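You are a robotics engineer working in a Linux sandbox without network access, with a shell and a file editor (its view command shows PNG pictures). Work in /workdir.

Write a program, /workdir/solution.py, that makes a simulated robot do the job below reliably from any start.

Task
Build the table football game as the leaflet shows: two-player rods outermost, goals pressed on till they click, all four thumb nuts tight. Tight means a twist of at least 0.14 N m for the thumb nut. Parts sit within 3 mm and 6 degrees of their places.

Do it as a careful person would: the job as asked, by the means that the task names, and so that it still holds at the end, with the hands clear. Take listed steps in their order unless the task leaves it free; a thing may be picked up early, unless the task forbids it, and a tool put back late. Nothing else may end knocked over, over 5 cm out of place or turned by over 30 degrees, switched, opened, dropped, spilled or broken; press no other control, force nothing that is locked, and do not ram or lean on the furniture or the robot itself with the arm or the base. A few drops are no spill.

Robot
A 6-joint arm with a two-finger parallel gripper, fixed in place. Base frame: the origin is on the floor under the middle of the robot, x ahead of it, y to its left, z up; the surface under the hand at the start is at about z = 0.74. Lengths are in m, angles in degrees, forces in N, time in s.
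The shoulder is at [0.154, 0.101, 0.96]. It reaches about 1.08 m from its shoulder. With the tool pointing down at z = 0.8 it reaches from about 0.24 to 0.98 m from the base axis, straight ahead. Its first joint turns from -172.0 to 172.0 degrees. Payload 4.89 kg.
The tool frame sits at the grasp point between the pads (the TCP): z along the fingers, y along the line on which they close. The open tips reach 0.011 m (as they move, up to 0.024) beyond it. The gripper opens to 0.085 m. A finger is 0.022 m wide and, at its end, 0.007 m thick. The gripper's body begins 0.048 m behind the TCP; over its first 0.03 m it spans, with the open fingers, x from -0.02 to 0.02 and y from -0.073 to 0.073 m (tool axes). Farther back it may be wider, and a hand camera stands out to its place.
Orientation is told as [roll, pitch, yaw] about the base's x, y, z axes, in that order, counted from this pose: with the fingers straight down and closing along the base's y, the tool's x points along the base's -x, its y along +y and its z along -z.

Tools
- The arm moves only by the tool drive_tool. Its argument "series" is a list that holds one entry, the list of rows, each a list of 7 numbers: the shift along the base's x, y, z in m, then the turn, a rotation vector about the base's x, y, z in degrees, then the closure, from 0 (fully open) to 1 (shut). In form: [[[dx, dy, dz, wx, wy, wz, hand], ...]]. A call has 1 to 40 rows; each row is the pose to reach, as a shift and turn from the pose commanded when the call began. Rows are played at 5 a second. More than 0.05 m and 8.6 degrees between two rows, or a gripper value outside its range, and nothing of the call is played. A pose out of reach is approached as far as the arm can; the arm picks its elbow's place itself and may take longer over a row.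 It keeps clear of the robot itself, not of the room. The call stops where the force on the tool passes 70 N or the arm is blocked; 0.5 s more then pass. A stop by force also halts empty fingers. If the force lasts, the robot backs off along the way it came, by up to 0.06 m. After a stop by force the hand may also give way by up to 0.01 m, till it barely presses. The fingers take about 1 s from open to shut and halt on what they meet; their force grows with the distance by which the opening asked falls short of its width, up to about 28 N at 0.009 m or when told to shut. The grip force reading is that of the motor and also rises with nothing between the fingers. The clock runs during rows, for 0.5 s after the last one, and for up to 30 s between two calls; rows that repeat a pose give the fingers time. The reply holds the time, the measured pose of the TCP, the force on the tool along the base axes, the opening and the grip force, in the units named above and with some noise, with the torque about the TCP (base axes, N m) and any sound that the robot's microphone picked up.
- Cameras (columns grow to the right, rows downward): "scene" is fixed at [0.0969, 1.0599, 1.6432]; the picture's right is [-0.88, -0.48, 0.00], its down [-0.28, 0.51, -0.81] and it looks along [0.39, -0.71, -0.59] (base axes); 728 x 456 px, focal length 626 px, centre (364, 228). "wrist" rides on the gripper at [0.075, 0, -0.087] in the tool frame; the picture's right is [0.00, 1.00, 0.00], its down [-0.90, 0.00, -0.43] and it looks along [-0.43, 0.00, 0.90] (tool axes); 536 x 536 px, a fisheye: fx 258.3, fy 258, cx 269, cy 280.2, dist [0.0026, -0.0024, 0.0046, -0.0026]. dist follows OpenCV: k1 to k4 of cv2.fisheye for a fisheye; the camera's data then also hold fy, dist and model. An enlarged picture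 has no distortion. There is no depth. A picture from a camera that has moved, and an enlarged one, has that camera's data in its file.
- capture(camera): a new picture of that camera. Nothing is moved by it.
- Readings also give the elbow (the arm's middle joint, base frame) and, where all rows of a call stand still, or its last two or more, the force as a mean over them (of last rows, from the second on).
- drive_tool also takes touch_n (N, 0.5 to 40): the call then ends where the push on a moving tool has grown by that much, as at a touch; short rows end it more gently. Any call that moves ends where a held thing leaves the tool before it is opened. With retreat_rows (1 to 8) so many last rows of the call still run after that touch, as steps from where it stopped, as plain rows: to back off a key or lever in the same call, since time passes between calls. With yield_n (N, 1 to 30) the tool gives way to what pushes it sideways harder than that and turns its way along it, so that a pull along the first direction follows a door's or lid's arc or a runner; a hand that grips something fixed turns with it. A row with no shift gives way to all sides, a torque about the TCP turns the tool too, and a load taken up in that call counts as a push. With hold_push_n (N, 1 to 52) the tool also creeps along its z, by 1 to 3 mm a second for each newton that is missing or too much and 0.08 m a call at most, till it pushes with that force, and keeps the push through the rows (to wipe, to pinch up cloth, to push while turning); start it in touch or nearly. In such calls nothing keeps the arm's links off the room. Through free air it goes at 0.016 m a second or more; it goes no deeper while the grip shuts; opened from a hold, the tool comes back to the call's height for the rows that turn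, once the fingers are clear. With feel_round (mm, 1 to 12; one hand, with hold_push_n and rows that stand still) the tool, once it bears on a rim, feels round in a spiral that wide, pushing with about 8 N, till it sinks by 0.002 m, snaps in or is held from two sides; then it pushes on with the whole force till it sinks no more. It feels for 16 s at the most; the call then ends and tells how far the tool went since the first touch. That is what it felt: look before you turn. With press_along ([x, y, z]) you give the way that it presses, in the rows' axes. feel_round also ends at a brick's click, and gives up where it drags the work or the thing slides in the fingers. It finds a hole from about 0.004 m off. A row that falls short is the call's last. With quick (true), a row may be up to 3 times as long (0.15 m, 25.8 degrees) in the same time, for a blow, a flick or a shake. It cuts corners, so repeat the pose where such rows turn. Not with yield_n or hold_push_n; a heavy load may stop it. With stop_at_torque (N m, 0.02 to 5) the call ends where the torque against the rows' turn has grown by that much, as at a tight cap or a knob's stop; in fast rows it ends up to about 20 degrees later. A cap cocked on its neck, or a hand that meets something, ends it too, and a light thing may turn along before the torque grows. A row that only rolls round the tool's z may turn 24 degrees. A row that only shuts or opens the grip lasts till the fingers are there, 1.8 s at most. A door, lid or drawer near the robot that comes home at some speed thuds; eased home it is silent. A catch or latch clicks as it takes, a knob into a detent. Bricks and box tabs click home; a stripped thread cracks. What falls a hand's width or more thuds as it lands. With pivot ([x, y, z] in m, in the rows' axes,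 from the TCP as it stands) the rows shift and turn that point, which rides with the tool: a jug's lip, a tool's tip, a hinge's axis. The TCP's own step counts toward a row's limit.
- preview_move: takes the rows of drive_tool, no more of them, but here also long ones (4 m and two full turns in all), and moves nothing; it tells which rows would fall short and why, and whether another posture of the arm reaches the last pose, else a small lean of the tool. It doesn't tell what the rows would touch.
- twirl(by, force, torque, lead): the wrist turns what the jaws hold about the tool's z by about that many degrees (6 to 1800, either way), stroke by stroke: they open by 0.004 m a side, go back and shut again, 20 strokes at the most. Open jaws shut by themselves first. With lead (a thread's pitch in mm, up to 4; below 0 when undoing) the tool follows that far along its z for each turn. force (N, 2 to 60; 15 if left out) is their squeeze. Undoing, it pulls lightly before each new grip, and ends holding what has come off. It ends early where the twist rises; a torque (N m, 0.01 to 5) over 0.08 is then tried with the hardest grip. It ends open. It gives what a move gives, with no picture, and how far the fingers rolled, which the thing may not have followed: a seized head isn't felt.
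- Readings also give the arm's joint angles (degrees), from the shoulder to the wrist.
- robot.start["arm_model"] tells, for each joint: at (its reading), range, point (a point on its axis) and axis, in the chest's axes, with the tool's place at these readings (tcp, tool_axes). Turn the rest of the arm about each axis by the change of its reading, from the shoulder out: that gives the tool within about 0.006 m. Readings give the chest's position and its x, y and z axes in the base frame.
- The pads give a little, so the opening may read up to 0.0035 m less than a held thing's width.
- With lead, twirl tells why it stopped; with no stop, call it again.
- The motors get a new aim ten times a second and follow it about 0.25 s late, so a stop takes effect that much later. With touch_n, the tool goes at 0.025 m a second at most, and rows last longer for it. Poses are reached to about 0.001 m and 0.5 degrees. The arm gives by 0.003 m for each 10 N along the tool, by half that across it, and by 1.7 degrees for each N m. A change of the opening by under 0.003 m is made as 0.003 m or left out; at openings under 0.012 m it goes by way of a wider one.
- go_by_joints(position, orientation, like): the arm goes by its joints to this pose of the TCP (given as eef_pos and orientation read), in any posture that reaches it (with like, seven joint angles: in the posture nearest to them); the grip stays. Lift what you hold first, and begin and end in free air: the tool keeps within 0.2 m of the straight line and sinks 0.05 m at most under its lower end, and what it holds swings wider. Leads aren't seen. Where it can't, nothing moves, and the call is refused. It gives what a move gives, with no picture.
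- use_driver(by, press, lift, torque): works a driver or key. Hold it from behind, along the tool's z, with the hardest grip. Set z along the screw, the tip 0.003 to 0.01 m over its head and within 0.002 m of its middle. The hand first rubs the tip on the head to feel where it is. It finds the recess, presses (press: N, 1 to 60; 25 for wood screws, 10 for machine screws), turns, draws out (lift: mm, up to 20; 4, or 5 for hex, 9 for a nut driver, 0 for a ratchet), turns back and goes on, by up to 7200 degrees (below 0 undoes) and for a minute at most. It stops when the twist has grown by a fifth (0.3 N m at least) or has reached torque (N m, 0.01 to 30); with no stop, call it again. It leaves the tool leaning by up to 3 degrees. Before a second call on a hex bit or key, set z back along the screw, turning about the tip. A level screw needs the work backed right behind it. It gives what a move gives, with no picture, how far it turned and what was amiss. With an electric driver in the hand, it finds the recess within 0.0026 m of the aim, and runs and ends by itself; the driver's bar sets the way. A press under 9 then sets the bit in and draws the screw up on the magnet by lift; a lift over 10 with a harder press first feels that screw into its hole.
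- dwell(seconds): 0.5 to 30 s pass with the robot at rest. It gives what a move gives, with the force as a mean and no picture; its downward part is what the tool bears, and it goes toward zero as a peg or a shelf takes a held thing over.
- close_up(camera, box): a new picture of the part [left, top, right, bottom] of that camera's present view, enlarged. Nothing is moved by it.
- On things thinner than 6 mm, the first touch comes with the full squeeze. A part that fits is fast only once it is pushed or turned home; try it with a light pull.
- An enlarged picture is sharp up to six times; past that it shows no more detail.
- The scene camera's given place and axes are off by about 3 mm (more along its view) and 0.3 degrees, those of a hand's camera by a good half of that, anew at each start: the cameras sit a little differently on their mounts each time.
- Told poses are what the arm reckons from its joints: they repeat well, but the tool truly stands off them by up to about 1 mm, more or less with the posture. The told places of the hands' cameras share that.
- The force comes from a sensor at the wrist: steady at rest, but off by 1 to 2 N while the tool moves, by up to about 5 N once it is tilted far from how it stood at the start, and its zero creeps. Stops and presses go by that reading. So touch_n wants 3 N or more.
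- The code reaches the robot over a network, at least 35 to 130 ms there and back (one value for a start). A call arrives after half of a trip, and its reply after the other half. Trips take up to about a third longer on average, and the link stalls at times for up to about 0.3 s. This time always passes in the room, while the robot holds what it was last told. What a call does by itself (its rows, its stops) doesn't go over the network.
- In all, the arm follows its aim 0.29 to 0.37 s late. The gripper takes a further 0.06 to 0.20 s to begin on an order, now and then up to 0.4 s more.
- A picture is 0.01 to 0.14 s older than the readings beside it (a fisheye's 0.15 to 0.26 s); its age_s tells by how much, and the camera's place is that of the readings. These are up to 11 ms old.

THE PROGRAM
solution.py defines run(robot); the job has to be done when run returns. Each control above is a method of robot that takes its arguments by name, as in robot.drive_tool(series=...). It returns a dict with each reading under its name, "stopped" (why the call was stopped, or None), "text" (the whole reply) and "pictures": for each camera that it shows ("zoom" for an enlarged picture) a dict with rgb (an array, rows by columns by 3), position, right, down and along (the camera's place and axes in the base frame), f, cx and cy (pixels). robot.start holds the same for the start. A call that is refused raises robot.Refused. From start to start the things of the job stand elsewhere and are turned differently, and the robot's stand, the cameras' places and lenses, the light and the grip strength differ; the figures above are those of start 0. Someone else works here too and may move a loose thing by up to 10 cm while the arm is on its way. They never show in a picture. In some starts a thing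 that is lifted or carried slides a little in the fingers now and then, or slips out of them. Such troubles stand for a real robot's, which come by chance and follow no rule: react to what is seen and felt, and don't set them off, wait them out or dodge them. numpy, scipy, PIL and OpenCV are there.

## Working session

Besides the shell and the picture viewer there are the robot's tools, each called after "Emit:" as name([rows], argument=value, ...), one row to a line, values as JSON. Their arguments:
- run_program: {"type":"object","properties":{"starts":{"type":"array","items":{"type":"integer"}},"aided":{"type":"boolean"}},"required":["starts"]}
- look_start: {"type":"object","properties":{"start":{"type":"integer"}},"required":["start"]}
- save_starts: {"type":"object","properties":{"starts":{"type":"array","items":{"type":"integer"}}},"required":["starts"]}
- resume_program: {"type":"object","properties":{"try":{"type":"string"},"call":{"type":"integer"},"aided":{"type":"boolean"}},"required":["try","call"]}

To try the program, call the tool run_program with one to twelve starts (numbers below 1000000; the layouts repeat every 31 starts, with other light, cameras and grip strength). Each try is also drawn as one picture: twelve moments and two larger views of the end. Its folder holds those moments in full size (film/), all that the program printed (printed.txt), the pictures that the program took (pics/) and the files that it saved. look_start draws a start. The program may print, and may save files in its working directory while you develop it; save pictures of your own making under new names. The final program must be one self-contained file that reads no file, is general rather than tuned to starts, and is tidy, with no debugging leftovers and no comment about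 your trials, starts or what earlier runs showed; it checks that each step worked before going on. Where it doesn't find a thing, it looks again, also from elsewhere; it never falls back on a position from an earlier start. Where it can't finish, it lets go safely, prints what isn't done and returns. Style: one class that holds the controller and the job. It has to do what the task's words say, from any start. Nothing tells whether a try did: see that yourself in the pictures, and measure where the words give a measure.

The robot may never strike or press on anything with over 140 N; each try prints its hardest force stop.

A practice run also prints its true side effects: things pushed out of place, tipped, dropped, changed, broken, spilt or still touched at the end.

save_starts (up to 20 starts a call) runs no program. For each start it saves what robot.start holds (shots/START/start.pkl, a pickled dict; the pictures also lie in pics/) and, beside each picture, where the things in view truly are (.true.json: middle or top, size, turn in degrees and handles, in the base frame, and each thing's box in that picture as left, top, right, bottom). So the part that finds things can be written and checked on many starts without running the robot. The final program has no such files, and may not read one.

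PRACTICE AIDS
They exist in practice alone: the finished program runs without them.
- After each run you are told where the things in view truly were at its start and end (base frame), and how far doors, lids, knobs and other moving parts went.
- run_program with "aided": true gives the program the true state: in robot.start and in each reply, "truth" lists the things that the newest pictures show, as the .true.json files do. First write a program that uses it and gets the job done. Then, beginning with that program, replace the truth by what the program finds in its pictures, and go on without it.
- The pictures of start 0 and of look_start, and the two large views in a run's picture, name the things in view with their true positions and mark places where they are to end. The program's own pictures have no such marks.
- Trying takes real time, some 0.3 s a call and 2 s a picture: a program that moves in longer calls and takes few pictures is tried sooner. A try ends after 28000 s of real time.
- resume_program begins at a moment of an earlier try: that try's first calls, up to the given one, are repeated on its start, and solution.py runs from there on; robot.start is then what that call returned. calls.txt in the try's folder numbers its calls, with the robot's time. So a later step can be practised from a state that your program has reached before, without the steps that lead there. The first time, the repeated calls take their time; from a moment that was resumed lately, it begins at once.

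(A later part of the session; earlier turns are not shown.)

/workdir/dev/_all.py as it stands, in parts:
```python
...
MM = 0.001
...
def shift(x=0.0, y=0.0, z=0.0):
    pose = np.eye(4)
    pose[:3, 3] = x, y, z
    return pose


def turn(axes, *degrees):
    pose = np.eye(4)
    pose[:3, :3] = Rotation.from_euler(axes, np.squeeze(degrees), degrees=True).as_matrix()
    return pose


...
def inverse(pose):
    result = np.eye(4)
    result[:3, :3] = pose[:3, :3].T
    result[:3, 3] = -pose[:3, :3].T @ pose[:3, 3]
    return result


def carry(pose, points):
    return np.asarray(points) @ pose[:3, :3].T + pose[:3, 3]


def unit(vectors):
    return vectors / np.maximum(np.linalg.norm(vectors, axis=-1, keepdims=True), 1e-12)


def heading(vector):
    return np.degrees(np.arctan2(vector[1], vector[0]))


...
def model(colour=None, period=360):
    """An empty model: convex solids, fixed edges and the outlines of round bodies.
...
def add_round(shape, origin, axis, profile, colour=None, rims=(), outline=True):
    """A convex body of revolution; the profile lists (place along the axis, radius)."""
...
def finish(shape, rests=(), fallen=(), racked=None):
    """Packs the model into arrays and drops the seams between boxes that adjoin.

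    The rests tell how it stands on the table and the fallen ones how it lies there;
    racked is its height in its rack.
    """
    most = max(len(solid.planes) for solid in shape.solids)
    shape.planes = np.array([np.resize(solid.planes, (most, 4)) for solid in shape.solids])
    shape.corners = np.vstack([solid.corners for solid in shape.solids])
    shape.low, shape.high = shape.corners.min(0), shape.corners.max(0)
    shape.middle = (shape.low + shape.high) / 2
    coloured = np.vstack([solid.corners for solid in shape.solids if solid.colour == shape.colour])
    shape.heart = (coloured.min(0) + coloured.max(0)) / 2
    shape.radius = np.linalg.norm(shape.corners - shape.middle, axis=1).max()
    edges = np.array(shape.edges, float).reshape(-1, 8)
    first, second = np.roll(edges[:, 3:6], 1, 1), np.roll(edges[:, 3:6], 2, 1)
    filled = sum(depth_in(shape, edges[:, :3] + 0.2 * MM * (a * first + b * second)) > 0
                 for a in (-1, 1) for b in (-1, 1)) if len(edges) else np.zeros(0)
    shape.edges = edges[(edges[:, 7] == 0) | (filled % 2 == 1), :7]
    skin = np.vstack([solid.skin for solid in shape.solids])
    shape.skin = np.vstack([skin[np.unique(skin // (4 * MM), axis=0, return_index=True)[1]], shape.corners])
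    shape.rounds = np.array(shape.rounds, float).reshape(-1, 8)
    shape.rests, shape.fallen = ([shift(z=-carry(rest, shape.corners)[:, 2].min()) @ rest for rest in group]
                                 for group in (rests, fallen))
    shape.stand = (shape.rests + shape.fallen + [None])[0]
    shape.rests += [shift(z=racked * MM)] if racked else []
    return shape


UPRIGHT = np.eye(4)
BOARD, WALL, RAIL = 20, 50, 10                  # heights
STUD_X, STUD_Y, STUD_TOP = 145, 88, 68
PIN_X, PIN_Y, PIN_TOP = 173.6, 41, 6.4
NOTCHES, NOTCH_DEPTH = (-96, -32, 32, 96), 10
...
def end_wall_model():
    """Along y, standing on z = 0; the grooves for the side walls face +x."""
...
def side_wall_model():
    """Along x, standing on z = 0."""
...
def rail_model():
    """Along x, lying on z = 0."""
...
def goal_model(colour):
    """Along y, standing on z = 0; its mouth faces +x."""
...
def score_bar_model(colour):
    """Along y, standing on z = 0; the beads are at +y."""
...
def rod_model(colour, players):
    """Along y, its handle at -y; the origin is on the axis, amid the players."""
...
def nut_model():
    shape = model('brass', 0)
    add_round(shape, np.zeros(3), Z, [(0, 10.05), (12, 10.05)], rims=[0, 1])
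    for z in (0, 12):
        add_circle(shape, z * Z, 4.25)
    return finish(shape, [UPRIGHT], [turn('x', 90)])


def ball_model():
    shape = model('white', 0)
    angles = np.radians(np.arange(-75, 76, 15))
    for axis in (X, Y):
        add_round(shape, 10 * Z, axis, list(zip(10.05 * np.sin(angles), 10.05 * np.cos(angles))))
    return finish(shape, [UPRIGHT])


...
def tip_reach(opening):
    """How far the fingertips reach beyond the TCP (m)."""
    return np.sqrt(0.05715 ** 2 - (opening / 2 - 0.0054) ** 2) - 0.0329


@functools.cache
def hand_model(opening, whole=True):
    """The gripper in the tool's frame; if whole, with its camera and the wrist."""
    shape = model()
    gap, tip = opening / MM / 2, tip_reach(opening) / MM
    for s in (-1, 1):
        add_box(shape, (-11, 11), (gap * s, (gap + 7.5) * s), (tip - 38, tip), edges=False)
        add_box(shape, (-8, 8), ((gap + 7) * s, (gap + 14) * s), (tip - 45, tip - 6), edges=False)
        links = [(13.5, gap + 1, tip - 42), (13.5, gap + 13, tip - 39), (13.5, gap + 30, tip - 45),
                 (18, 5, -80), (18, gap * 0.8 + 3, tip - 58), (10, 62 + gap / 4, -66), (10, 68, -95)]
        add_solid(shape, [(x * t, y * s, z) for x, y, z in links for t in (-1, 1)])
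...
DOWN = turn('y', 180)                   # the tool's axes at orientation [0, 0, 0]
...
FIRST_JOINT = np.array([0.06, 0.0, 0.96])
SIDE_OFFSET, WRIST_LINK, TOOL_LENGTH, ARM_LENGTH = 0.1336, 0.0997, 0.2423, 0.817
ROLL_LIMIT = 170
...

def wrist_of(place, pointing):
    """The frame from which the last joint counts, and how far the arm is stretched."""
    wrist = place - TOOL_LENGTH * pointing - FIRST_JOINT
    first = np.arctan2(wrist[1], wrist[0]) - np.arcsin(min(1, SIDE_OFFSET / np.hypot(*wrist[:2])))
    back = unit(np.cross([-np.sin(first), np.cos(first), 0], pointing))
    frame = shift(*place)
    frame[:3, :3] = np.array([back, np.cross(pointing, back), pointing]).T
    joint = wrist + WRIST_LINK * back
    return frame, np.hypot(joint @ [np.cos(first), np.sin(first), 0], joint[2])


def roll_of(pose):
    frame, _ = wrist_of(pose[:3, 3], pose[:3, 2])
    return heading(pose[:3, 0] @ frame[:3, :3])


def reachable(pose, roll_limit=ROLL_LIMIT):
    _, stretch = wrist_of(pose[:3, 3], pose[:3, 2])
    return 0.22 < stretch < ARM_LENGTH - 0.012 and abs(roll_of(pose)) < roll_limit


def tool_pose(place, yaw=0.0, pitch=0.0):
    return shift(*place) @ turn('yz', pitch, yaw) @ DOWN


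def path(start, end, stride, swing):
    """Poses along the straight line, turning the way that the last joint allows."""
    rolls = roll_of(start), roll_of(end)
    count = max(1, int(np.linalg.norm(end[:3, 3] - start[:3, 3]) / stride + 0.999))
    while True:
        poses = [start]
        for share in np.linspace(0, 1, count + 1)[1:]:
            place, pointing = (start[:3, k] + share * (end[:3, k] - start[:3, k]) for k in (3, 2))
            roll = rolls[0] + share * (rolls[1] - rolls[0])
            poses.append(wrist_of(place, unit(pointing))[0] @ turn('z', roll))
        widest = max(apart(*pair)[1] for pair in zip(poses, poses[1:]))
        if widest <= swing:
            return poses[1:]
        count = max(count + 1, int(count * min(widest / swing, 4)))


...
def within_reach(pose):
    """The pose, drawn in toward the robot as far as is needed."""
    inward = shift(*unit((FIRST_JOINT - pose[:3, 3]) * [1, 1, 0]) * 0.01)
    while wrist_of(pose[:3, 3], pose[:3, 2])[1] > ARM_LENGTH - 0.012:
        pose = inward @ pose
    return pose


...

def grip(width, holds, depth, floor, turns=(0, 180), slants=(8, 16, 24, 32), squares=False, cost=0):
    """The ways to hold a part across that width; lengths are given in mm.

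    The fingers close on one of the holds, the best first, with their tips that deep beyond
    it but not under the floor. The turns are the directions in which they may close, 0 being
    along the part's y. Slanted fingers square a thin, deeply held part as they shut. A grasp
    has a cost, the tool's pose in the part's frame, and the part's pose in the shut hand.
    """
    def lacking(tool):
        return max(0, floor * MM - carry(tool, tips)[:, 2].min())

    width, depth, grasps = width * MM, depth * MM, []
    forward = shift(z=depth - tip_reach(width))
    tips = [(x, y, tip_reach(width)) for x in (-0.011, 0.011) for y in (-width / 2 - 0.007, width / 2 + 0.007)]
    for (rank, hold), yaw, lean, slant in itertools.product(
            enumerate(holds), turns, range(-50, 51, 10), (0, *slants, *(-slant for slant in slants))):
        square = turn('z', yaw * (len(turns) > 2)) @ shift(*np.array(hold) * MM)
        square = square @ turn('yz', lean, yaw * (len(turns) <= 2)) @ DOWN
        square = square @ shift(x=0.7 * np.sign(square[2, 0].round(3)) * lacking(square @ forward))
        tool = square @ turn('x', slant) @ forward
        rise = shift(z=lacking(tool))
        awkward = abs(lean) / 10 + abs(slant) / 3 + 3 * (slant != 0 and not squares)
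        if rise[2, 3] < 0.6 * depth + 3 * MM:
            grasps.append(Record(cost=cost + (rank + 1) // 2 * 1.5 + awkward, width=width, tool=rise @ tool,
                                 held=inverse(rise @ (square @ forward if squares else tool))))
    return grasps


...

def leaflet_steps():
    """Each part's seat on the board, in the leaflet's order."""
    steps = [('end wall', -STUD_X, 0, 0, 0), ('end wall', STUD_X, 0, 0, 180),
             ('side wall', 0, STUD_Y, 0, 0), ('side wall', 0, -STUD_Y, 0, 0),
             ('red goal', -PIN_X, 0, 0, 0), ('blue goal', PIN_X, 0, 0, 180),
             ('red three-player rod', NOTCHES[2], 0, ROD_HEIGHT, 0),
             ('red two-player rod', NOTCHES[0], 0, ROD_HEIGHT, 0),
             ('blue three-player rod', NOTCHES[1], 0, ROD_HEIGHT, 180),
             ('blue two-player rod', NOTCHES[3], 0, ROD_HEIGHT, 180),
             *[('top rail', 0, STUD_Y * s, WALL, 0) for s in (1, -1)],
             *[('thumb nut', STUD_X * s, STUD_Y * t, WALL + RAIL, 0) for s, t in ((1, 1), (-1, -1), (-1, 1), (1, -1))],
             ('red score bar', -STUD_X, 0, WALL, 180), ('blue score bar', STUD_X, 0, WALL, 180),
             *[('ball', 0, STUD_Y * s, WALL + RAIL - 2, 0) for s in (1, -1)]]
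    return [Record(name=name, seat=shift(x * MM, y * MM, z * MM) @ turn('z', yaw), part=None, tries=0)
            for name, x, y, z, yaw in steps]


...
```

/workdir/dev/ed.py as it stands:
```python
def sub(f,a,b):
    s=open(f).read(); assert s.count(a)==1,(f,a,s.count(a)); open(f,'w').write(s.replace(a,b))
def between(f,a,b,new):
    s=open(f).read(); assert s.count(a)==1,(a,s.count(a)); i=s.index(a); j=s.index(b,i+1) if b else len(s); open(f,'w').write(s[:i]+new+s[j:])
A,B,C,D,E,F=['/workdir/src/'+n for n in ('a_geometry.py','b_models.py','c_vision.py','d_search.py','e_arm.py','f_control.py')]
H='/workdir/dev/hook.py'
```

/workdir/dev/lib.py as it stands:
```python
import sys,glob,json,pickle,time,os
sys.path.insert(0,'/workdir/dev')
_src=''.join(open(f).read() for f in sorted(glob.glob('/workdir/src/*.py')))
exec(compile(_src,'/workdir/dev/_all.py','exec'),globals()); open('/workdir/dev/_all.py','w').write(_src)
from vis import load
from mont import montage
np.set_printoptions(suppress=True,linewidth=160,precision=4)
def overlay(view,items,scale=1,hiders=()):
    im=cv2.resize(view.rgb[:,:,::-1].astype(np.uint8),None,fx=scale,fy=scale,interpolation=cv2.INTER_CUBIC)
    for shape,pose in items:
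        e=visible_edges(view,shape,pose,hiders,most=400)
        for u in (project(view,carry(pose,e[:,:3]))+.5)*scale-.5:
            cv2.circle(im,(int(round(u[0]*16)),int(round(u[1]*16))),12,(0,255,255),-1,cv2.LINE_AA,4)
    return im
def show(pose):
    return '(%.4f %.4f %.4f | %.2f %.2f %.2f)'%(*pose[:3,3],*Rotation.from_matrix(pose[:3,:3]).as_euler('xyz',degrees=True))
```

View /workdir/dev/m.png

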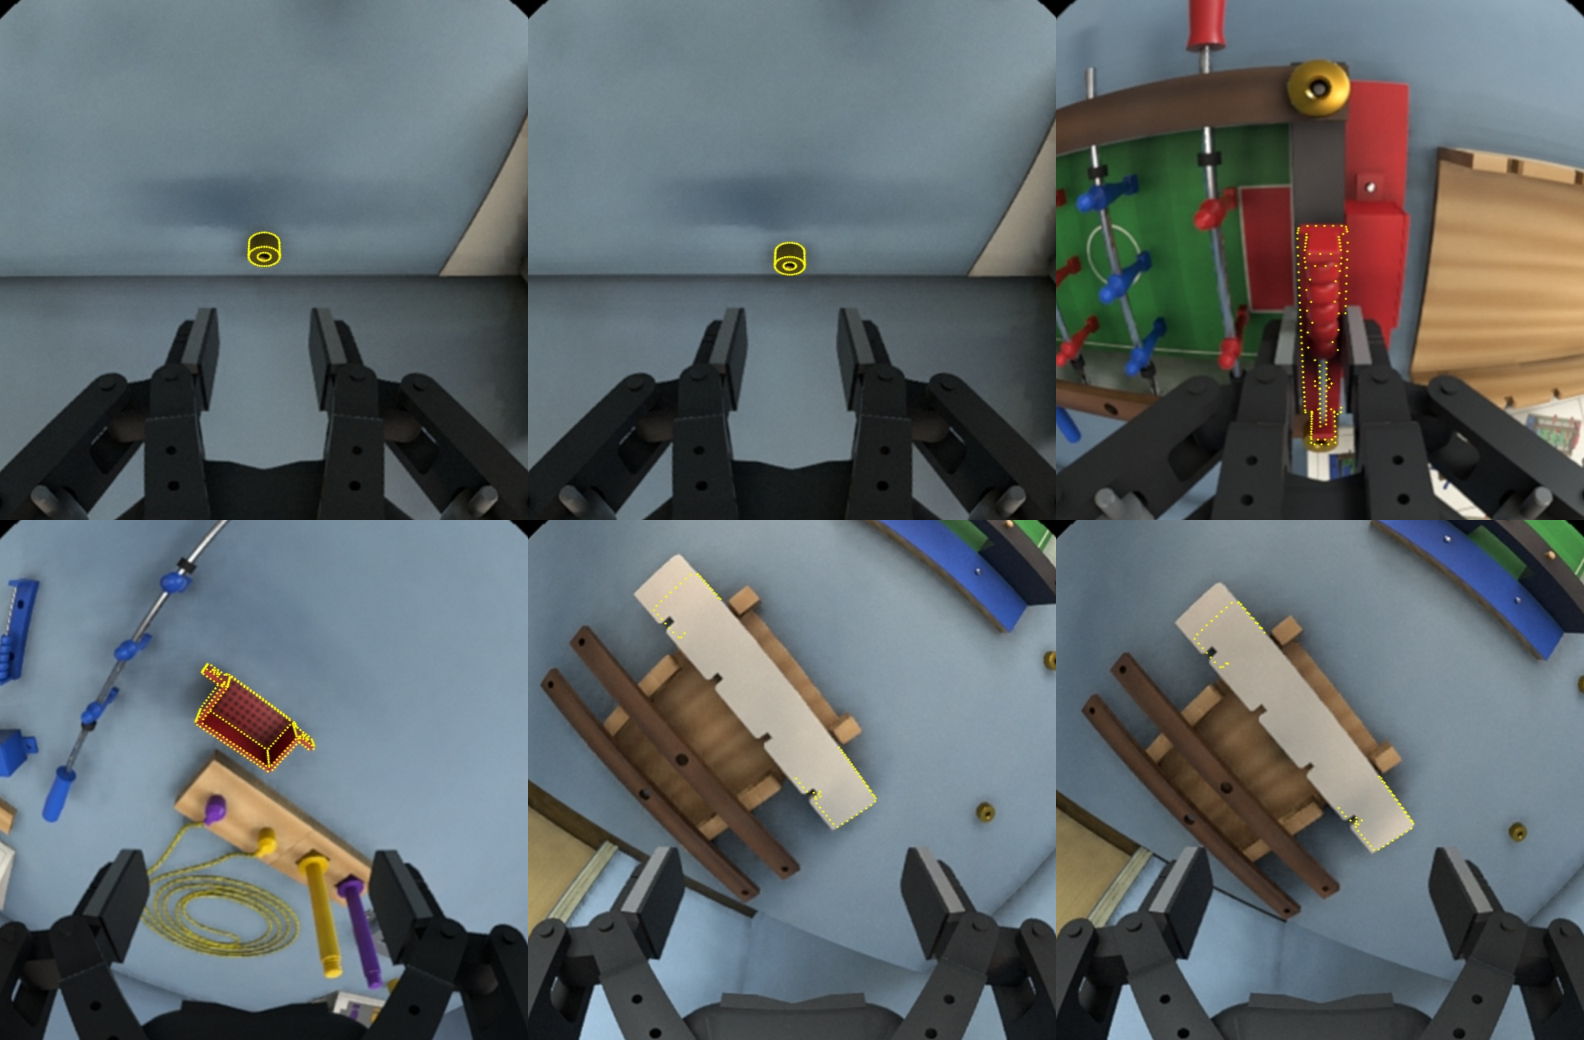

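```bash
cd /workdir/dev && cp -r ../src src_019 && python - <<'E'
from ed import *
# ---------------- models
sub(A,"    shape.stand = (shape.rests + shape.fallen + [None])[0]\n","    shape.stances = shape.rests + shape.fallen\n")
sub(B,'''@functools.cache
def hand_model(''','''@functools.cache
def wrist_model():
    """The fourth joint's housings, along y."""
    shape = model()
    add_round(shape, np.zeros(3), Y, [(-180, 50), (50, 50)], outline=False)
    return finish(shape)


@functools.cache
def hand_model(''')
# ---------------- arm
between(E,'def wrist_of(','def tool_pose(','''def wrist_of(place, pointing):
    """The frame from which the last joint counts, that of the fourth joint, and the arm's stretch."""
    wrist = place - TOOL_LENGTH * pointing - FIRST_JOINT
    first = np.arctan2(wrist[1], wrist[0]) - np.arcsin(min(1, SIDE_OFFSET / np.hypot(*wrist[:2])))
    ahead, side = np.array([[np.cos(first), np.sin(first), 0], [-np.sin(first), np.cos(first), 0]])
    back = unit(np.cross(side, pointing))
    joint = wrist + WRIST_LINK * back
    last, fourth = shift(*place), shift(*FIRST_JOINT + joint)
    last[:3, :3], fourth[:3, :3] = np.array([back, np.cross(pointing, back), pointing]).T, np.array([ahead, side, Z]).T
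    return Record(last=last, fourth=fourth, stretch=np.hypot(joint @ ahead, joint[2]))


def wrist_at(pose):
    return wrist_of(pose[:3, 3], pose[:3, 2])


def roll_of(pose):
    return heading(pose[:3, 0] @ wrist_at(pose).last[:3, :3])


def reachable(pose):
    return pose[2, 2] < -0.5 and 0.22 < wrist_at(pose).stretch < ARM_LENGTH and abs(roll_of(pose)) < ROLL_LIMIT


''')
sub(E,"0.2423, 0.817","0.2423, 0.805")
sub(E,"wrist_of(place, unit(pointing))[0] @","wrist_of(place, unit(pointing)).last @")
sub(E,"while wrist_of(pose[:3, 3], pose[:3, 2])[1] > ARM_LENGTH - 0.012:","while wrist_at(pose).stretch > ARM_LENGTH:")
between(E,'def grip(','def leaflet_steps(','''def grip(width, holds, depth, floor, turns=(0, 180), slants=(), sides=(), squares=0, stance=UPRIGHT, cost=0, fits=True):
    """The ways to hold a part across that width when it rests in the stance; lengths are given in mm.

    The fingers close on one of the holds, the best first, with their tips that deep beyond it
    but not under the floor. The turns are the directions in which they may close, 0 being along
    y. They may lean, slant and shift to the sides; up to a certain slant they square the part
    as they shut. A grasp has a cost, the tool's pose in the part's frame, the part's pose in
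    the shut hand, and tells whether it is firm enough to fit the part with.
    """
    def lacking(tool):
        return max(0, floor * MM - carry(tool, tips)[:, 2].min())

    def both_ways(values):
        return 0, *values, *(-value for value in values)

    width, depth, grasps = width * MM, depth * MM, []
    forward = shift(z=depth - tip_reach(width))
    tips = [(x, y, tip_reach(width)) for x in (-0.011, 0.011) for y in (-width / 2 - 0.007, width / 2 + 0.007)]
    for (rank, hold), yaw, lean, side, slant in itertools.product(
            enumerate(holds), turns, range(-50, 51, 10), both_ways(sides), both_ways(slants)):
        square = shift(*carry(stance, np.array(hold) * MM)) @ turn('yz', lean, yaw) @ DOWN
        square = square @ shift(x=side * MM + 0.7 * np.sign(lean) * lacking(square @ forward))
        tool, firm = square @ turn('x', slant) @ forward, abs(slant) <= squares
        raised = inverse(stance) @ shift(z=lacking(tool))
        awkward = (rank + 1) // 2 * 1.5 + abs(lean) / 10 + abs(side) / 3 + abs(slant) / 3 + 3 * (not firm)
        if lacking(tool) < 0.6 * depth + 3 * MM:
            grasps.append(Record(cost=cost + awkward, tool=raised @ tool, fits=fits and firm, width=width,
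                                 widest=width + 3.3 * MM + 0.4 * MM * abs(slant),
                                 held=inverse(raised @ (square @ forward if firm else tool))))
    return grasps


def grips_fallen(stances, *arguments, **options):
    """Grasps for a part that has fallen over; it is stood up, and taken anew, before it is fitted."""
    return [grasp for stance in stances for grasp in grip(*arguments, stance=stance, cost=5, fits=False, **options)]


def kind(shape, grasps, entry, bears=3, stand_off=0):
    """How a part is handled; lengths are given in mm.

    It comes down the stand-off behind its seat, meets its guides at the entry height over
    the seat, and is as far in as it goes by itself once it bears.
    """
    return Record(shape=shape, grasps=sorted(grasps, key=lambda grasp: grasp.cost), entry=entry * MM,
                  bears=bears * MM, stand_off=stand_off * MM)


def kit():
    """The kinds of parts, in the order in which they are looked for."""
    kinds, across, any_way, slants = {}, (90, 270), range(0, 360, 15), (8, 16, 24, 32)
    for colour in ('red', 'blue'):
        shape = goal_model(colour)
        grasps = grip(66, [(0, 0, 23)], 11, 7, slants=(8, 16))
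        grasps += grip(32, [(0, -20, 23), (0, 20, 23)], 11, 7, across, slants, cost=4, fits=False)
        grasps += grips_fallen(shape.fallen, 66, [(0, 0, 22)], 7, 2)
        grasps += grips_fallen(shape.fallen[:2], 34, [(0, -25, 17), (0, 25, 17)], -2, 2, across, slants)
        kinds[f'{colour} goal'] = kind(shape, grasps, PIN_TOP, 3.2, stand_off=3)
        for name, players, holds in (('three', (-50, 0, 50), (-25, 25, -90)), ('two', (-38, 38), (-15, 0, 15, -90))):
            grasps = [grasp for roll in (8, 16, 24, 36, 48, 60, 75, 90, 0) for way in {roll, -roll}
                      for grasp in grip(6, [(0, y, 0) for y in holds], 9 if roll < 70 else 6, -20, across,
                                        stance=turn('y', way), cost=roll / 4)]
            kinds[f'{colour} {name}-player rod'] = kind(rod_model(colour, players), grasps, NOTCH_DEPTH, 5)
        shape = score_bar_model(colour)
        grasps = grip(16, [(0, y, 5) for y in (0, -15, 15, -28, 28)], 4, 1, across, (8, 16))
        grasps += grips_fallen(shape.fallen, 25, [(0, y, 12.5) for y in (20, 10, 30)], 5, 1, across)
        grasps += [grasp for stance in shape.fallen
                   for grasp in grips_fallen([stance], 3.5, [(3.5 * stance[2, 0], -40.2, 22.5)], 1.5, 1.5)]
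        kinds[f'{colour} score bar'] = kind(shape, grasps, 6, 2.5)
    shape = end_wall_model()
    grasps = grip(22, [(0, 0, 41), (0, -45, 38), (0, 45, 38)], 14, 15, across, (8, 24, 32), squares=8)
    grasps += [grasp for stance in shape.fallen for y in (-66, 66)
               for grasp in grips_fallen([stance], 72, [(8.5 * stance[2, 0], y, 11.5), (0, y, 14)], 3, 2)]
    grasps += grips_fallen(shape.fallen, 18, [(0, 0, 41)], 6, 2, across)
    kinds['end wall'] = kind(shape, grasps, STUD_TOP)
    shape = side_wall_model()
    grasps = grip(8, [(x, 0, 36) for x in (0, -30, 30)], 14, 18, slants=(8, 16, 24), squares=24)
    grasps += grip(8, [(x, 0, 43) for x in (0, -60, 60, -120, 120)], 7, 18, slants=(35, 42), squares=42, cost=3)
    grasps += grips_fallen(shape.fallen[1:], 50, [(x, 0, 25) for x in (0, -64, 64)], 3, 1)
    kinds['side wall'] = kind(shape, grasps, WALL)
    grasps = grip(22, [(x, 0, 5) for x in (0, -30, 30, -60, 60)], 5, 0.5, slants=(8, 16))
    kinds['top rail'] = kind(rail_model(), grasps, STUD_TOP - WALL)
    kinds['ball'] = kind(ball_model(), grip(20, [(0, 0, 10)], 6, 3, any_way, sides=[4]), 2, 3.5)
    shape = nut_model()
    grasps = grip(20, [(0, 0, 7)], 4, 2.5, any_way, sides=[4])
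    grasps += grips_fallen(shape.fallen, 20, [(0, 0, 6)], 5, 2, across, sides=[4])
    kinds['thumb nut'] = kind(shape, grasps, STUD_TOP - WALL - RAIL, 7.2)
    return kinds


''')
E
python - <<'E'
import sys; sys.path.insert(0,'/workdir/dev')
from lib import *
t=time.time(); K=kit(); print(time.time()-t,{k:len(v.grasps) for k,v in K.items()})
# sign check for the slide towards the lower corner
for lean in (-30,30):
    sq=turn('yz',lean,90)@DOWN; print(lean,sq[2,0])
E
```

```text
1.5087430477142334 {'red goal': 1364, 'red three-player rod': 1122, 'red two-player rod': 1496, 'red score bar': 526, 'blue goal': 1364, 'blue three-player rod': 1122, 'blue two-player rod': 1496, 'blue score bar': 526, 'end wall': 682, 'side wall': 1078, 'top rail': 350, 'ball': 792, 'thumb nut': 762}
-30 -0.5000000000000001
30 0.4999999999999999
```

```bash
cd /workdir && wc -l src/*.py && cat src/a_geometry.py && cat src/b_models.py
```

```text
  187 src/a_geometry.py
  215 src/b_models.py
  171 src/c_vision.py
  192 src/d_search.py
  183 src/e_arm.py
  636 src/f_control.py
 1584 total
"""Builds the table football game of the leaflet.

Every part is known by a small solid model. The hand's camera finds a part by
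its colour and outline and then fits the model's edges to the picture. A held
part and its seat are measured in the same way before they are put together.
Poses are 4 x 4 matrices; the models are written in mm, all else is in m.
"""
import functools
import itertools
import re
from types import SimpleNamespace as Record

import cv2
import numpy as np
from scipy.optimize import least_squares
from scipy.spatial import ConvexHull
from scipy.spatial.transform import Rotation

MM = 0.001
X, Y, Z = np.eye(3)


# ------------------------------------------------------------------ poses

def shift(x=0.0, y=0.0, z=0.0):
    pose = np.eye(4)
    pose[:3, 3] = x, y, z
    return pose


def turn(axes, *degrees):
    pose = np.eye(4)
    pose[:3, :3] = Rotation.from_euler(axes, np.squeeze(degrees), degrees=True).as_matrix()
    return pose


def small_motion(step):
    """The pose given by a shift and a rotation vector (radians)."""
    pose = shift(*step[:3])
    pose[:3, :3] = Rotation.from_rotvec(step[3:]).as_matrix()
    return pose


def motion_of(pose):
    return np.r_[pose[:3, 3], Rotation.from_matrix(pose[:3, :3]).as_rotvec()]


def inverse(pose):
    result = np.eye(4)
    result[:3, :3] = pose[:3, :3].T
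    result[:3, 3] = -pose[:3, :3].T @ pose[:3, 3]
    return result


def carry(pose, points):
    return np.asarray(points) @ pose[:3, :3].T + pose[:3, 3]


def unit(vectors):
    return vectors / np.maximum(np.linalg.norm(vectors, axis=-1, keepdims=True), 1e-12)


def heading(vector):
    return np.degrees(np.arctan2(vector[1], vector[0]))


def levelled(pose, height):
    return shift(*pose[:2, 3], height) @ turn('z', heading(pose[:, 0]))


def about(place, degrees):
    """A turn about the upright through the place."""
    return shift(*place) @ turn('z', degrees) @ shift(*-place)


def apart(first, second):
    """Distance and angle (degrees) between two poses."""
    step = motion_of(inverse(first) @ second)
    return np.linalg.norm(step[:3]), np.degrees(np.linalg.norm(step[3:]))


# ----------------------------------------------------------------- models

def model(colour=None, period=360):
    """An empty model: convex solids, fixed edges and the outlines of round bodies.

    It looks the same when turned by the period (degrees) about its z; a twin looks
    nearly the same after half a turn, and one that repeats does so after a shift along
    its x. The slack is given if it can rest at any tilt.
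    """
    return Record(colour=colour, period=period, twin=period == 360, repeats=False, slack=None,
                  yaws=range(0, max(period, 1), 10), solids=[], edges=[], rounds=[])


def add_solid(shape, corners, colour=None):
    corners = np.array(corners, float) * MM
    hull = ConvexHull(corners)
    skin = [np.linspace(start, end, int(np.linalg.norm(end - start) / (4 * MM)) + 2)
            for face in corners[hull.simplices] for start, end in itertools.combinations(face, 2)]
    shape.solids.append(Record(corners=corners, planes=np.unique(hull.equations.round(7), axis=0),
                               skin=np.vstack(skin), colour=colour or shape.colour))


def add_edge(shape, start, end, line=False, seam=False):
    start, end = np.array(start, float), np.array(end, float)
    length = np.linalg.norm(end - start)
    for share in np.linspace(0, 1, max(1, int(length / 1.5)) + 2)[1:-1]:
        point = start + share * (end - start)
        shape.edges.append([*point * MM, *(end - start) / length, line, seam])


def add_circle(shape, middle, radius, axis=Z, line=False):
    first, second = np.roll(axis, 1), np.roll(axis, 2)
    for angle in np.linspace(0, 2 * np.pi, max(16, int(4 * radius)), endpoint=False):
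        point = middle + radius * (np.cos(angle) * first + np.sin(angle) * second)
        along = np.cos(angle) * second - np.sin(angle) * first
        shape.edges.append([*point * MM, *along, line, False])


def add_box(shape, xs, ys, zs, colour=None, edges=True):
    corners = np.array(list(itertools.product(xs, ys, zs)), float)
    add_solid(shape, corners, colour)
    for start, end in itertools.combinations(corners, 2):
        if edges and np.count_nonzero(start != end) == 1:
            add_edge(shape, start, end, seam=True)


def add_round(shape, origin, axis, profile, colour=None, rims=(), outline=True):
    """A convex body of revolution; the profile lists (place along the axis, radius)."""
    angles = np.linspace(0, 2 * np.pi, 12, endpoint=False)
    ring = np.outer(np.cos(angles), np.roll(axis, 1)) + np.outer(np.sin(angles), np.roll(axis, 2))
    add_solid(shape, np.vstack([origin + at * axis + r * ring for at, r in profile]), colour)
    for (at0, r0), (at1, r1) in zip(profile, profile[1:]) if outline else ():
        for share in np.linspace(0, 1, max(1, int(abs(at1 - at0) / 1.5)) + 2)[1:-1]:
            middle = origin + (at0 + share * (at1 - at0)) * axis
            shape.rounds.append([*middle * MM, *axis, (r0 + share * (r1 - r0)) * MM,
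                                 (r1 - r0) / (at1 - at0)])
    for index in rims:
        add_circle(shape, origin + profile[index][0] * axis, profile[index][1], axis)


def depth_in(shape, points):
    """How deep the points lie in the model; outside, minus their rough distance to it."""
    heights = points @ shape.planes[..., :3].reshape(-1, 3).T + shape.planes[..., 3].ravel()
    return -heights.reshape(len(points), *shape.planes.shape[:2]).max(2).min(1)


def gap(first, first_pose, second, second_pose, enough):
    """The room between two models, if it is less than enough; below 0 where they overlap."""
    between = carry(first_pose, first.middle) - carry(second_pose, second.middle)
    if np.linalg.norm(between) > first.radius + second.radius + enough:
        return enough
    relative = inverse(first_pose) @ second_pose
    for shape, points in ((first, carry(relative, second.skin)), (second, carry(inverse(relative), first.skin))):
        points = points[((points > shape.low - enough) & (points < shape.high + enough)).all(1)]
        if len(points):
            enough = min(enough, -depth_in(shape, points).max())
    return enough


def finish(shape, rests=(), fallen=(), racked=None):
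    """Packs the model into arrays and drops the seams between boxes that adjoin.

    The rests tell how it stands on the table and the fallen ones how it lies there;
    racked is its height in its rack.
    """
    most = max(len(solid.planes) for solid in shape.solids)
    shape.planes = np.array([np.resize(solid.planes, (most, 4)) for solid in shape.solids])
    shape.corners = np.vstack([solid.corners for solid in shape.solids])
    shape.low, shape.high = shape.corners.min(0), shape.corners.max(0)
    shape.middle = (shape.low + shape.high) / 2
    coloured = np.vstack([solid.corners for solid in shape.solids if solid.colour == shape.colour])
    shape.heart = (coloured.min(0) + coloured.max(0)) / 2
    shape.radius = np.linalg.norm(shape.corners - shape.middle, axis=1).max()
    edges = np.array(shape.edges, float).reshape(-1, 8)
    first, second = np.roll(edges[:, 3:6], 1, 1), np.roll(edges[:, 3:6], 2, 1)
    filled = sum(depth_in(shape, edges[:, :3] + 0.2 * MM * (a * first + b * second)) > 0
                 for a in (-1, 1) for b in (-1, 1)) if len(edges) else np.zeros(0)
    shape.edges = edges[(edges[:, 7] == 0) | (filled % 2 == 1), :7]
    skin = np.vstack([solid.skin for solid in shape.solids])
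    shape.skin = np.vstack([skin[np.unique(skin // (4 * MM), axis=0, return_index=True)[1]], shape.corners])
    shape.rounds = np.array(shape.rounds, float).reshape(-1, 8)
    shape.rests, shape.fallen = ([shift(z=-carry(rest, shape.corners)[:, 2].min()) @ rest for rest in group]
                                 for group in (rests, fallen))
    shape.stances = shape.rests + shape.fallen
    shape.rests += [shift(z=racked * MM)] if racked else []
    return shape


UPRIGHT = np.eye(4)
BOARD, WALL, RAIL = 20, 50, 10                  # heights
STUD_X, STUD_Y, STUD_TOP = 145, 88, 68
PIN_X, PIN_Y, PIN_TOP = 173.6, 41, 6.4
NOTCHES, NOTCH_DEPTH = (-96, -32, 32, 96), 10
ROD_HEIGHT = WALL - NOTCH_DEPTH + 3


def pitch_model():
    """The board: x runs from the red end to the blue one, z = 0 is its top."""
    shape = model('green')
    add_box(shape, (-156, 156), (-102, 102), (-BOARD, 0), edges=False)
    add_circle(shape, -0.15 * Y, 23.4, line=True)
    lines = [((0, -78), (0, 78)), ((-129, 78.4), (129, 78.4)), ((-129, -78.7), (129, -78.7))]
    for s, colour in ((-1, 'red'), (1, 'blue')):
        add_box(shape, (156 * s, 195 * s), (-102, 102), (-BOARD, 0), colour, edges=False)
        add_box(shape, (99 * s, 129 * s), (-41, 41), (-1, 0), colour, edges=False)
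        add_box(shape, (-195, 195), (101 * s, 102 * s), (-BOARD, 0), 'other', edges=False)
        add_box(shape, (194 * s, 195 * s), (-102, 102), (-BOARD, 0), 'other', edges=False)
        add_edge(shape, (156 * s, -102, 0), (156 * s, 102, 0))
        add_edge(shape, (195 * s, -102, 0), (195 * s, 102, 0))
        add_edge(shape, (-195, 102 * s, 0), (195, 102 * s, 0))
        lines += [((129.6 * s, -78), (129.6 * s, 78)), ((98.9 * s, -41), (98.9 * s, 41)),
                  ((100 * s, 41.35), (128 * s, 41.35)), ((100 * s, -41.65), (128 * s, -41.65))]
        for t in (-1, 1):
            add_round(shape, np.array([STUD_X * s, STUD_Y * t, 0]), Z, [(0, 3), (STUD_TOP, 3)],
                      colour='other', outline=False)
    for start, end in lines:
        add_edge(shape, (*start, 0), (*end, 0), line=True)
    return finish(shape, [UPRIGHT])


def end_wall_model():
    """Along y, standing on z = 0; the grooves for the side walls face +x."""
    shape = model('black')
    add_box(shape, (-11, 11), (-30, 30), (32, WALL))
    for s in (-1, 1):
        add_box(shape, (-11, 11), (30 * s, 83.45 * s), (0, WALL))
        add_box(shape, (-11, 6), (83.45 * s, 92.55 * s), (0, WALL))
        add_box(shape, (-11, 11), (92.55 * s, 101.9 * s), (0, WALL))
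        add_round(shape, 22 * s * Y, Z, [(WALL, 3), (WALL + 6, 3)], colour='other', rims=[1])
        for z in (0, WALL):
            add_circle(shape, np.array([0, STUD_Y * s, z]), 3.8)
    return finish(shape, [UPRIGHT], [turn('y', 90), turn('y', -90)])


def side_wall_model():
    """Along x, standing on z = 0."""
    shape = model('white', 180)
    shape.repeats = True
    end, floor = 138.5, WALL - NOTCH_DEPTH
    cuts = [-end] + [notch + s * 3.7 for notch in NOTCHES for s in (-1, 1)] + [end]
    add_box(shape, (-end, end), (-4, 4), (0, floor), edges=False)
    outline = [(end - 3, 0), (3 - end, 0), (-end, 3)]
    for left, right in zip(cuts[::2], cuts[1::2]):
        add_box(shape, (left, right), (-4, 4), (floor - 1, WALL), edges=False)
        outline += ([(left, WALL)] if left == -end else
                    [(left, floor), (left, WALL - 2), (left + 2, WALL)])
        outline += ([(right, WALL), (right, 3)] if right == end else
                    [(right - 2, WALL), (right, WALL - 2), (right, floor)])
    for (x0, z0), (x1, z1) in zip(outline, outline[1:] + outline[:1]):
        add_edge(shape, (x0, -4, z0), (x0, 4, z0))
        for y in (-4, 4):
            add_edge(shape, (x0, y, z0), (x1, y, z1))
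    return finish(shape, [], [UPRIGHT, turn('x', 90)], racked=8)


def rail_model():
    """Along x, lying on z = 0."""
    shape = model('brown', 180)
    shape.repeats = True
    add_box(shape, (-156, 156), (-11, 11), (0, RAIL))
    for z in (0, RAIL):
        for x, radius in ((-STUD_X, 3.8), (0, 6), (STUD_X, 3.8)):
            add_circle(shape, np.array([x, 0, z]), radius)
    return finish(shape, [], [UPRIGHT, turn('x', 90)], racked=24)


def goal_model(colour):
    """Along y, standing on z = 0; its mouth faces +x."""
    shape = model(colour)
    add_box(shape, (-16, 16), (-30, 30), (31, 34))
    add_box(shape, (-16, -13), (-30, 30), (0, 31))
    for s in (-1, 1):
        add_box(shape, (-16, 16), (30 * s, 33 * s), (0, 34))
        add_box(shape, (-8, 8), (33 * s, 49 * s), (0, 4))
        for z in (0, 4):
            add_circle(shape, np.array([0, PIN_Y * s, z]), 2.85)
    return finish(shape, [UPRIGHT], [turn('y', 90), turn('y', -90), turn('y', 180)])


def score_bar_model(colour):
    """Along y, standing on z = 0; the beads are at +y."""
    shape = model(colour)
    add_box(shape, (-8, 8), (-42, 42), (0, 9))
    for s in (-1, 1):
        add_box(shape, (-5, 5), (38.5 * s, 42 * s), (9, 26))
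        for z in (0, 9):
            add_circle(shape, np.array([0, 22 * s, z]), 3.55)
    add_round(shape, 20 * Z, Y, [(-38.5, 1.2), (2, 1.2)], colour='other')
    for k in range(5):
        add_round(shape, 20 * Z + (5.4 + 7.35 * k) * Y, Y, [(-3.3, 3.5), (-1.6, 5), (1.6, 5), (3.3, 3.5)])
    return finish(shape, [UPRIGHT], [turn('y', 90), turn('y', -90)])


def rod_model(colour, players):
    """Along y, its handle at -y; the origin is on the axis, amid the players."""
    shape = model(colour)
    shape.slack, shape.twin = (5, 5, 5, 5, 10, 5), False
    origin = np.zeros(3)
    add_round(shape, origin, Y, [(-114, 3), (120, 3)], colour='other', rims=[1])
    add_round(shape, origin, Y, [(-168, 8.1), (-165, 8.5), (-146, 8.7), (-121, 7.2)], rims=[0])
    add_round(shape, origin, Y, [(-121, 7.2), (-114, 8.8)], rims=[1])
    for s in (-1, 1):
        add_round(shape, 63 * s * Y, Y, [(-3, 5.25), (3, 5.25)], colour='other', rims=[0, 1])
    for y in players:
        add_box(shape, (-3, 3), (y - 5.6, y + 5.6), (-36, -27))
        add_round(shape, y * Y, Z, [(-27, 3.1), (-4, 5.4), (5, 6.3), (9, 2.5)])
        add_round(shape, y * Y, Z, [(9, 2.5), (12, 4.35), (15.5, 4.35), (19.4, 1.5)])
    standing = turn('x', 12.8) if len(players) == 2 else UPRIGHT
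    return finish(shape, [standing], [turn('y', 90), turn('y', -90)], racked=50)


def nut_model():
    shape = model('brass', 0)
    add_round(shape, np.zeros(3), Z, [(0, 10.05), (12, 10.05)], rims=[0, 1])
    for z in (0, 12):
        add_circle(shape, z * Z, 4.25)
    return finish(shape, [UPRIGHT], [turn('x', 90)])


def ball_model():
    shape = model('white', 0)
    angles = np.radians(np.arange(-75, 76, 15))
    for axis in (X, Y):
        add_round(shape, 10 * Z, axis, list(zip(10.05 * np.sin(angles), 10.05 * np.cos(angles))))
    return finish(shape, [UPRIGHT])


def rod_rack_model():
    shape = model('wood', 180)
    add_box(shape, (-100, 100), (-84, 84), (0, 8))
    for s in (-1, 1):
        add_box(shape, (-100, 100), (84 * s, 92 * s), (0, 52))
    return finish(shape, [UPRIGHT])


def wall_rack_model():
    shape = model('wood', 180)
    add_box(shape, (-62, 62), (-104, 104), (0, 8))
    for s in (-1, 1):
        add_box(shape, (62 * s, 78 * s), (-104, 104), (0, 24))
    return finish(shape, [UPRIGHT])


def tray_model():
    shape = model('wood', 180)
    add_box(shape, (-18, 18), (-50, 50), (0, 12))
    return finish(shape, [UPRIGHT])


def peg_board_model():
    """A game that stands nearby, with room for its tall pegs on either half."""
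    shape = model('wood', 180)
    add_box(shape, (-30, 30), (-113, 113), (0, 20))
    add_box(shape, (-14, 14), (-100, 100), (20, 175), 'other', edges=False)
    return finish(shape, [UPRIGHT])


def leaflet_model():
    """It faces the robot and leans back toward +x."""
    shape = model('paper')
    shape.twin, shape.yaws = False, range(-20, 21, 5)
    slope = np.array([0.5, 0, 0.866])
    add_solid(shape, [at * slope + (x, y, 0) for at in (0, 70) for x in (0, 4) for y in (-208, 208)])
    add_solid(shape, [(x, y, z) for x, _, z in (0 * X, 302 * slope, 151 * X) for y in (-208, 208)], 'other')
    add_edge(shape, -208 * Y, 208 * Y)
    for y in (-208, 208):
        add_edge(shape, y * Y, y * Y + 302 * slope)
    return finish(shape, [UPRIGHT])


def tip_reach(opening):
    """How far the fingertips reach beyond the TCP (m)."""
    return np.sqrt(0.05715 ** 2 - (opening / 2 - 0.0054) ** 2) - 0.0329


@functools.cache
def wrist_model():
    """The fourth joint's housings, along y."""
    shape = model()
    add_round(shape, np.zeros(3), Y, [(-180, 50), (50, 50)], outline=False)
    return finish(shape)


@functools.cache
def hand_model(opening, whole=True):
    """The gripper in the tool's frame; if whole, with its camera and the wrist."""
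    shape = model()
    gap, tip = opening / MM / 2, tip_reach(opening) / MM
    for s in (-1, 1):
        add_box(shape, (-11, 11), (gap * s, (gap + 7.5) * s), (tip - 38, tip), edges=False)
        add_box(shape, (-8, 8), ((gap + 7) * s, (gap + 14) * s), (tip - 45, tip - 6), edges=False)
        links = [(13.5, gap + 1, tip - 42), (13.5, gap + 13, tip - 39), (13.5, gap + 30, tip - 45),
                 (18, 5, -80), (18, gap * 0.8 + 3, tip - 58), (10, 62 + gap / 4, -66), (10, 68, -95)]
        add_solid(shape, [(x * t, y * s, z) for x, y, z in links for t in (-1, 1)])
    add_solid(shape, [(x * t, y * s, z) for x, y, z in ((18, 22, -50), (18, 43, -80), (18, 43, -105))
                      for s in (-1, 1) for t in (-1, 1)])
    if whole:
        add_round(shape, np.zeros(3), Z, [(-290, 44), (-180, 44), (-102, 39)], outline=False)
        add_box(shape, (-58, -30), (-18, 18), (-126, -86), edges=False)
        add_box(shape, (30, 99), (-18, 18), (-130, -84), edges=False)
    return finish(shape)
```

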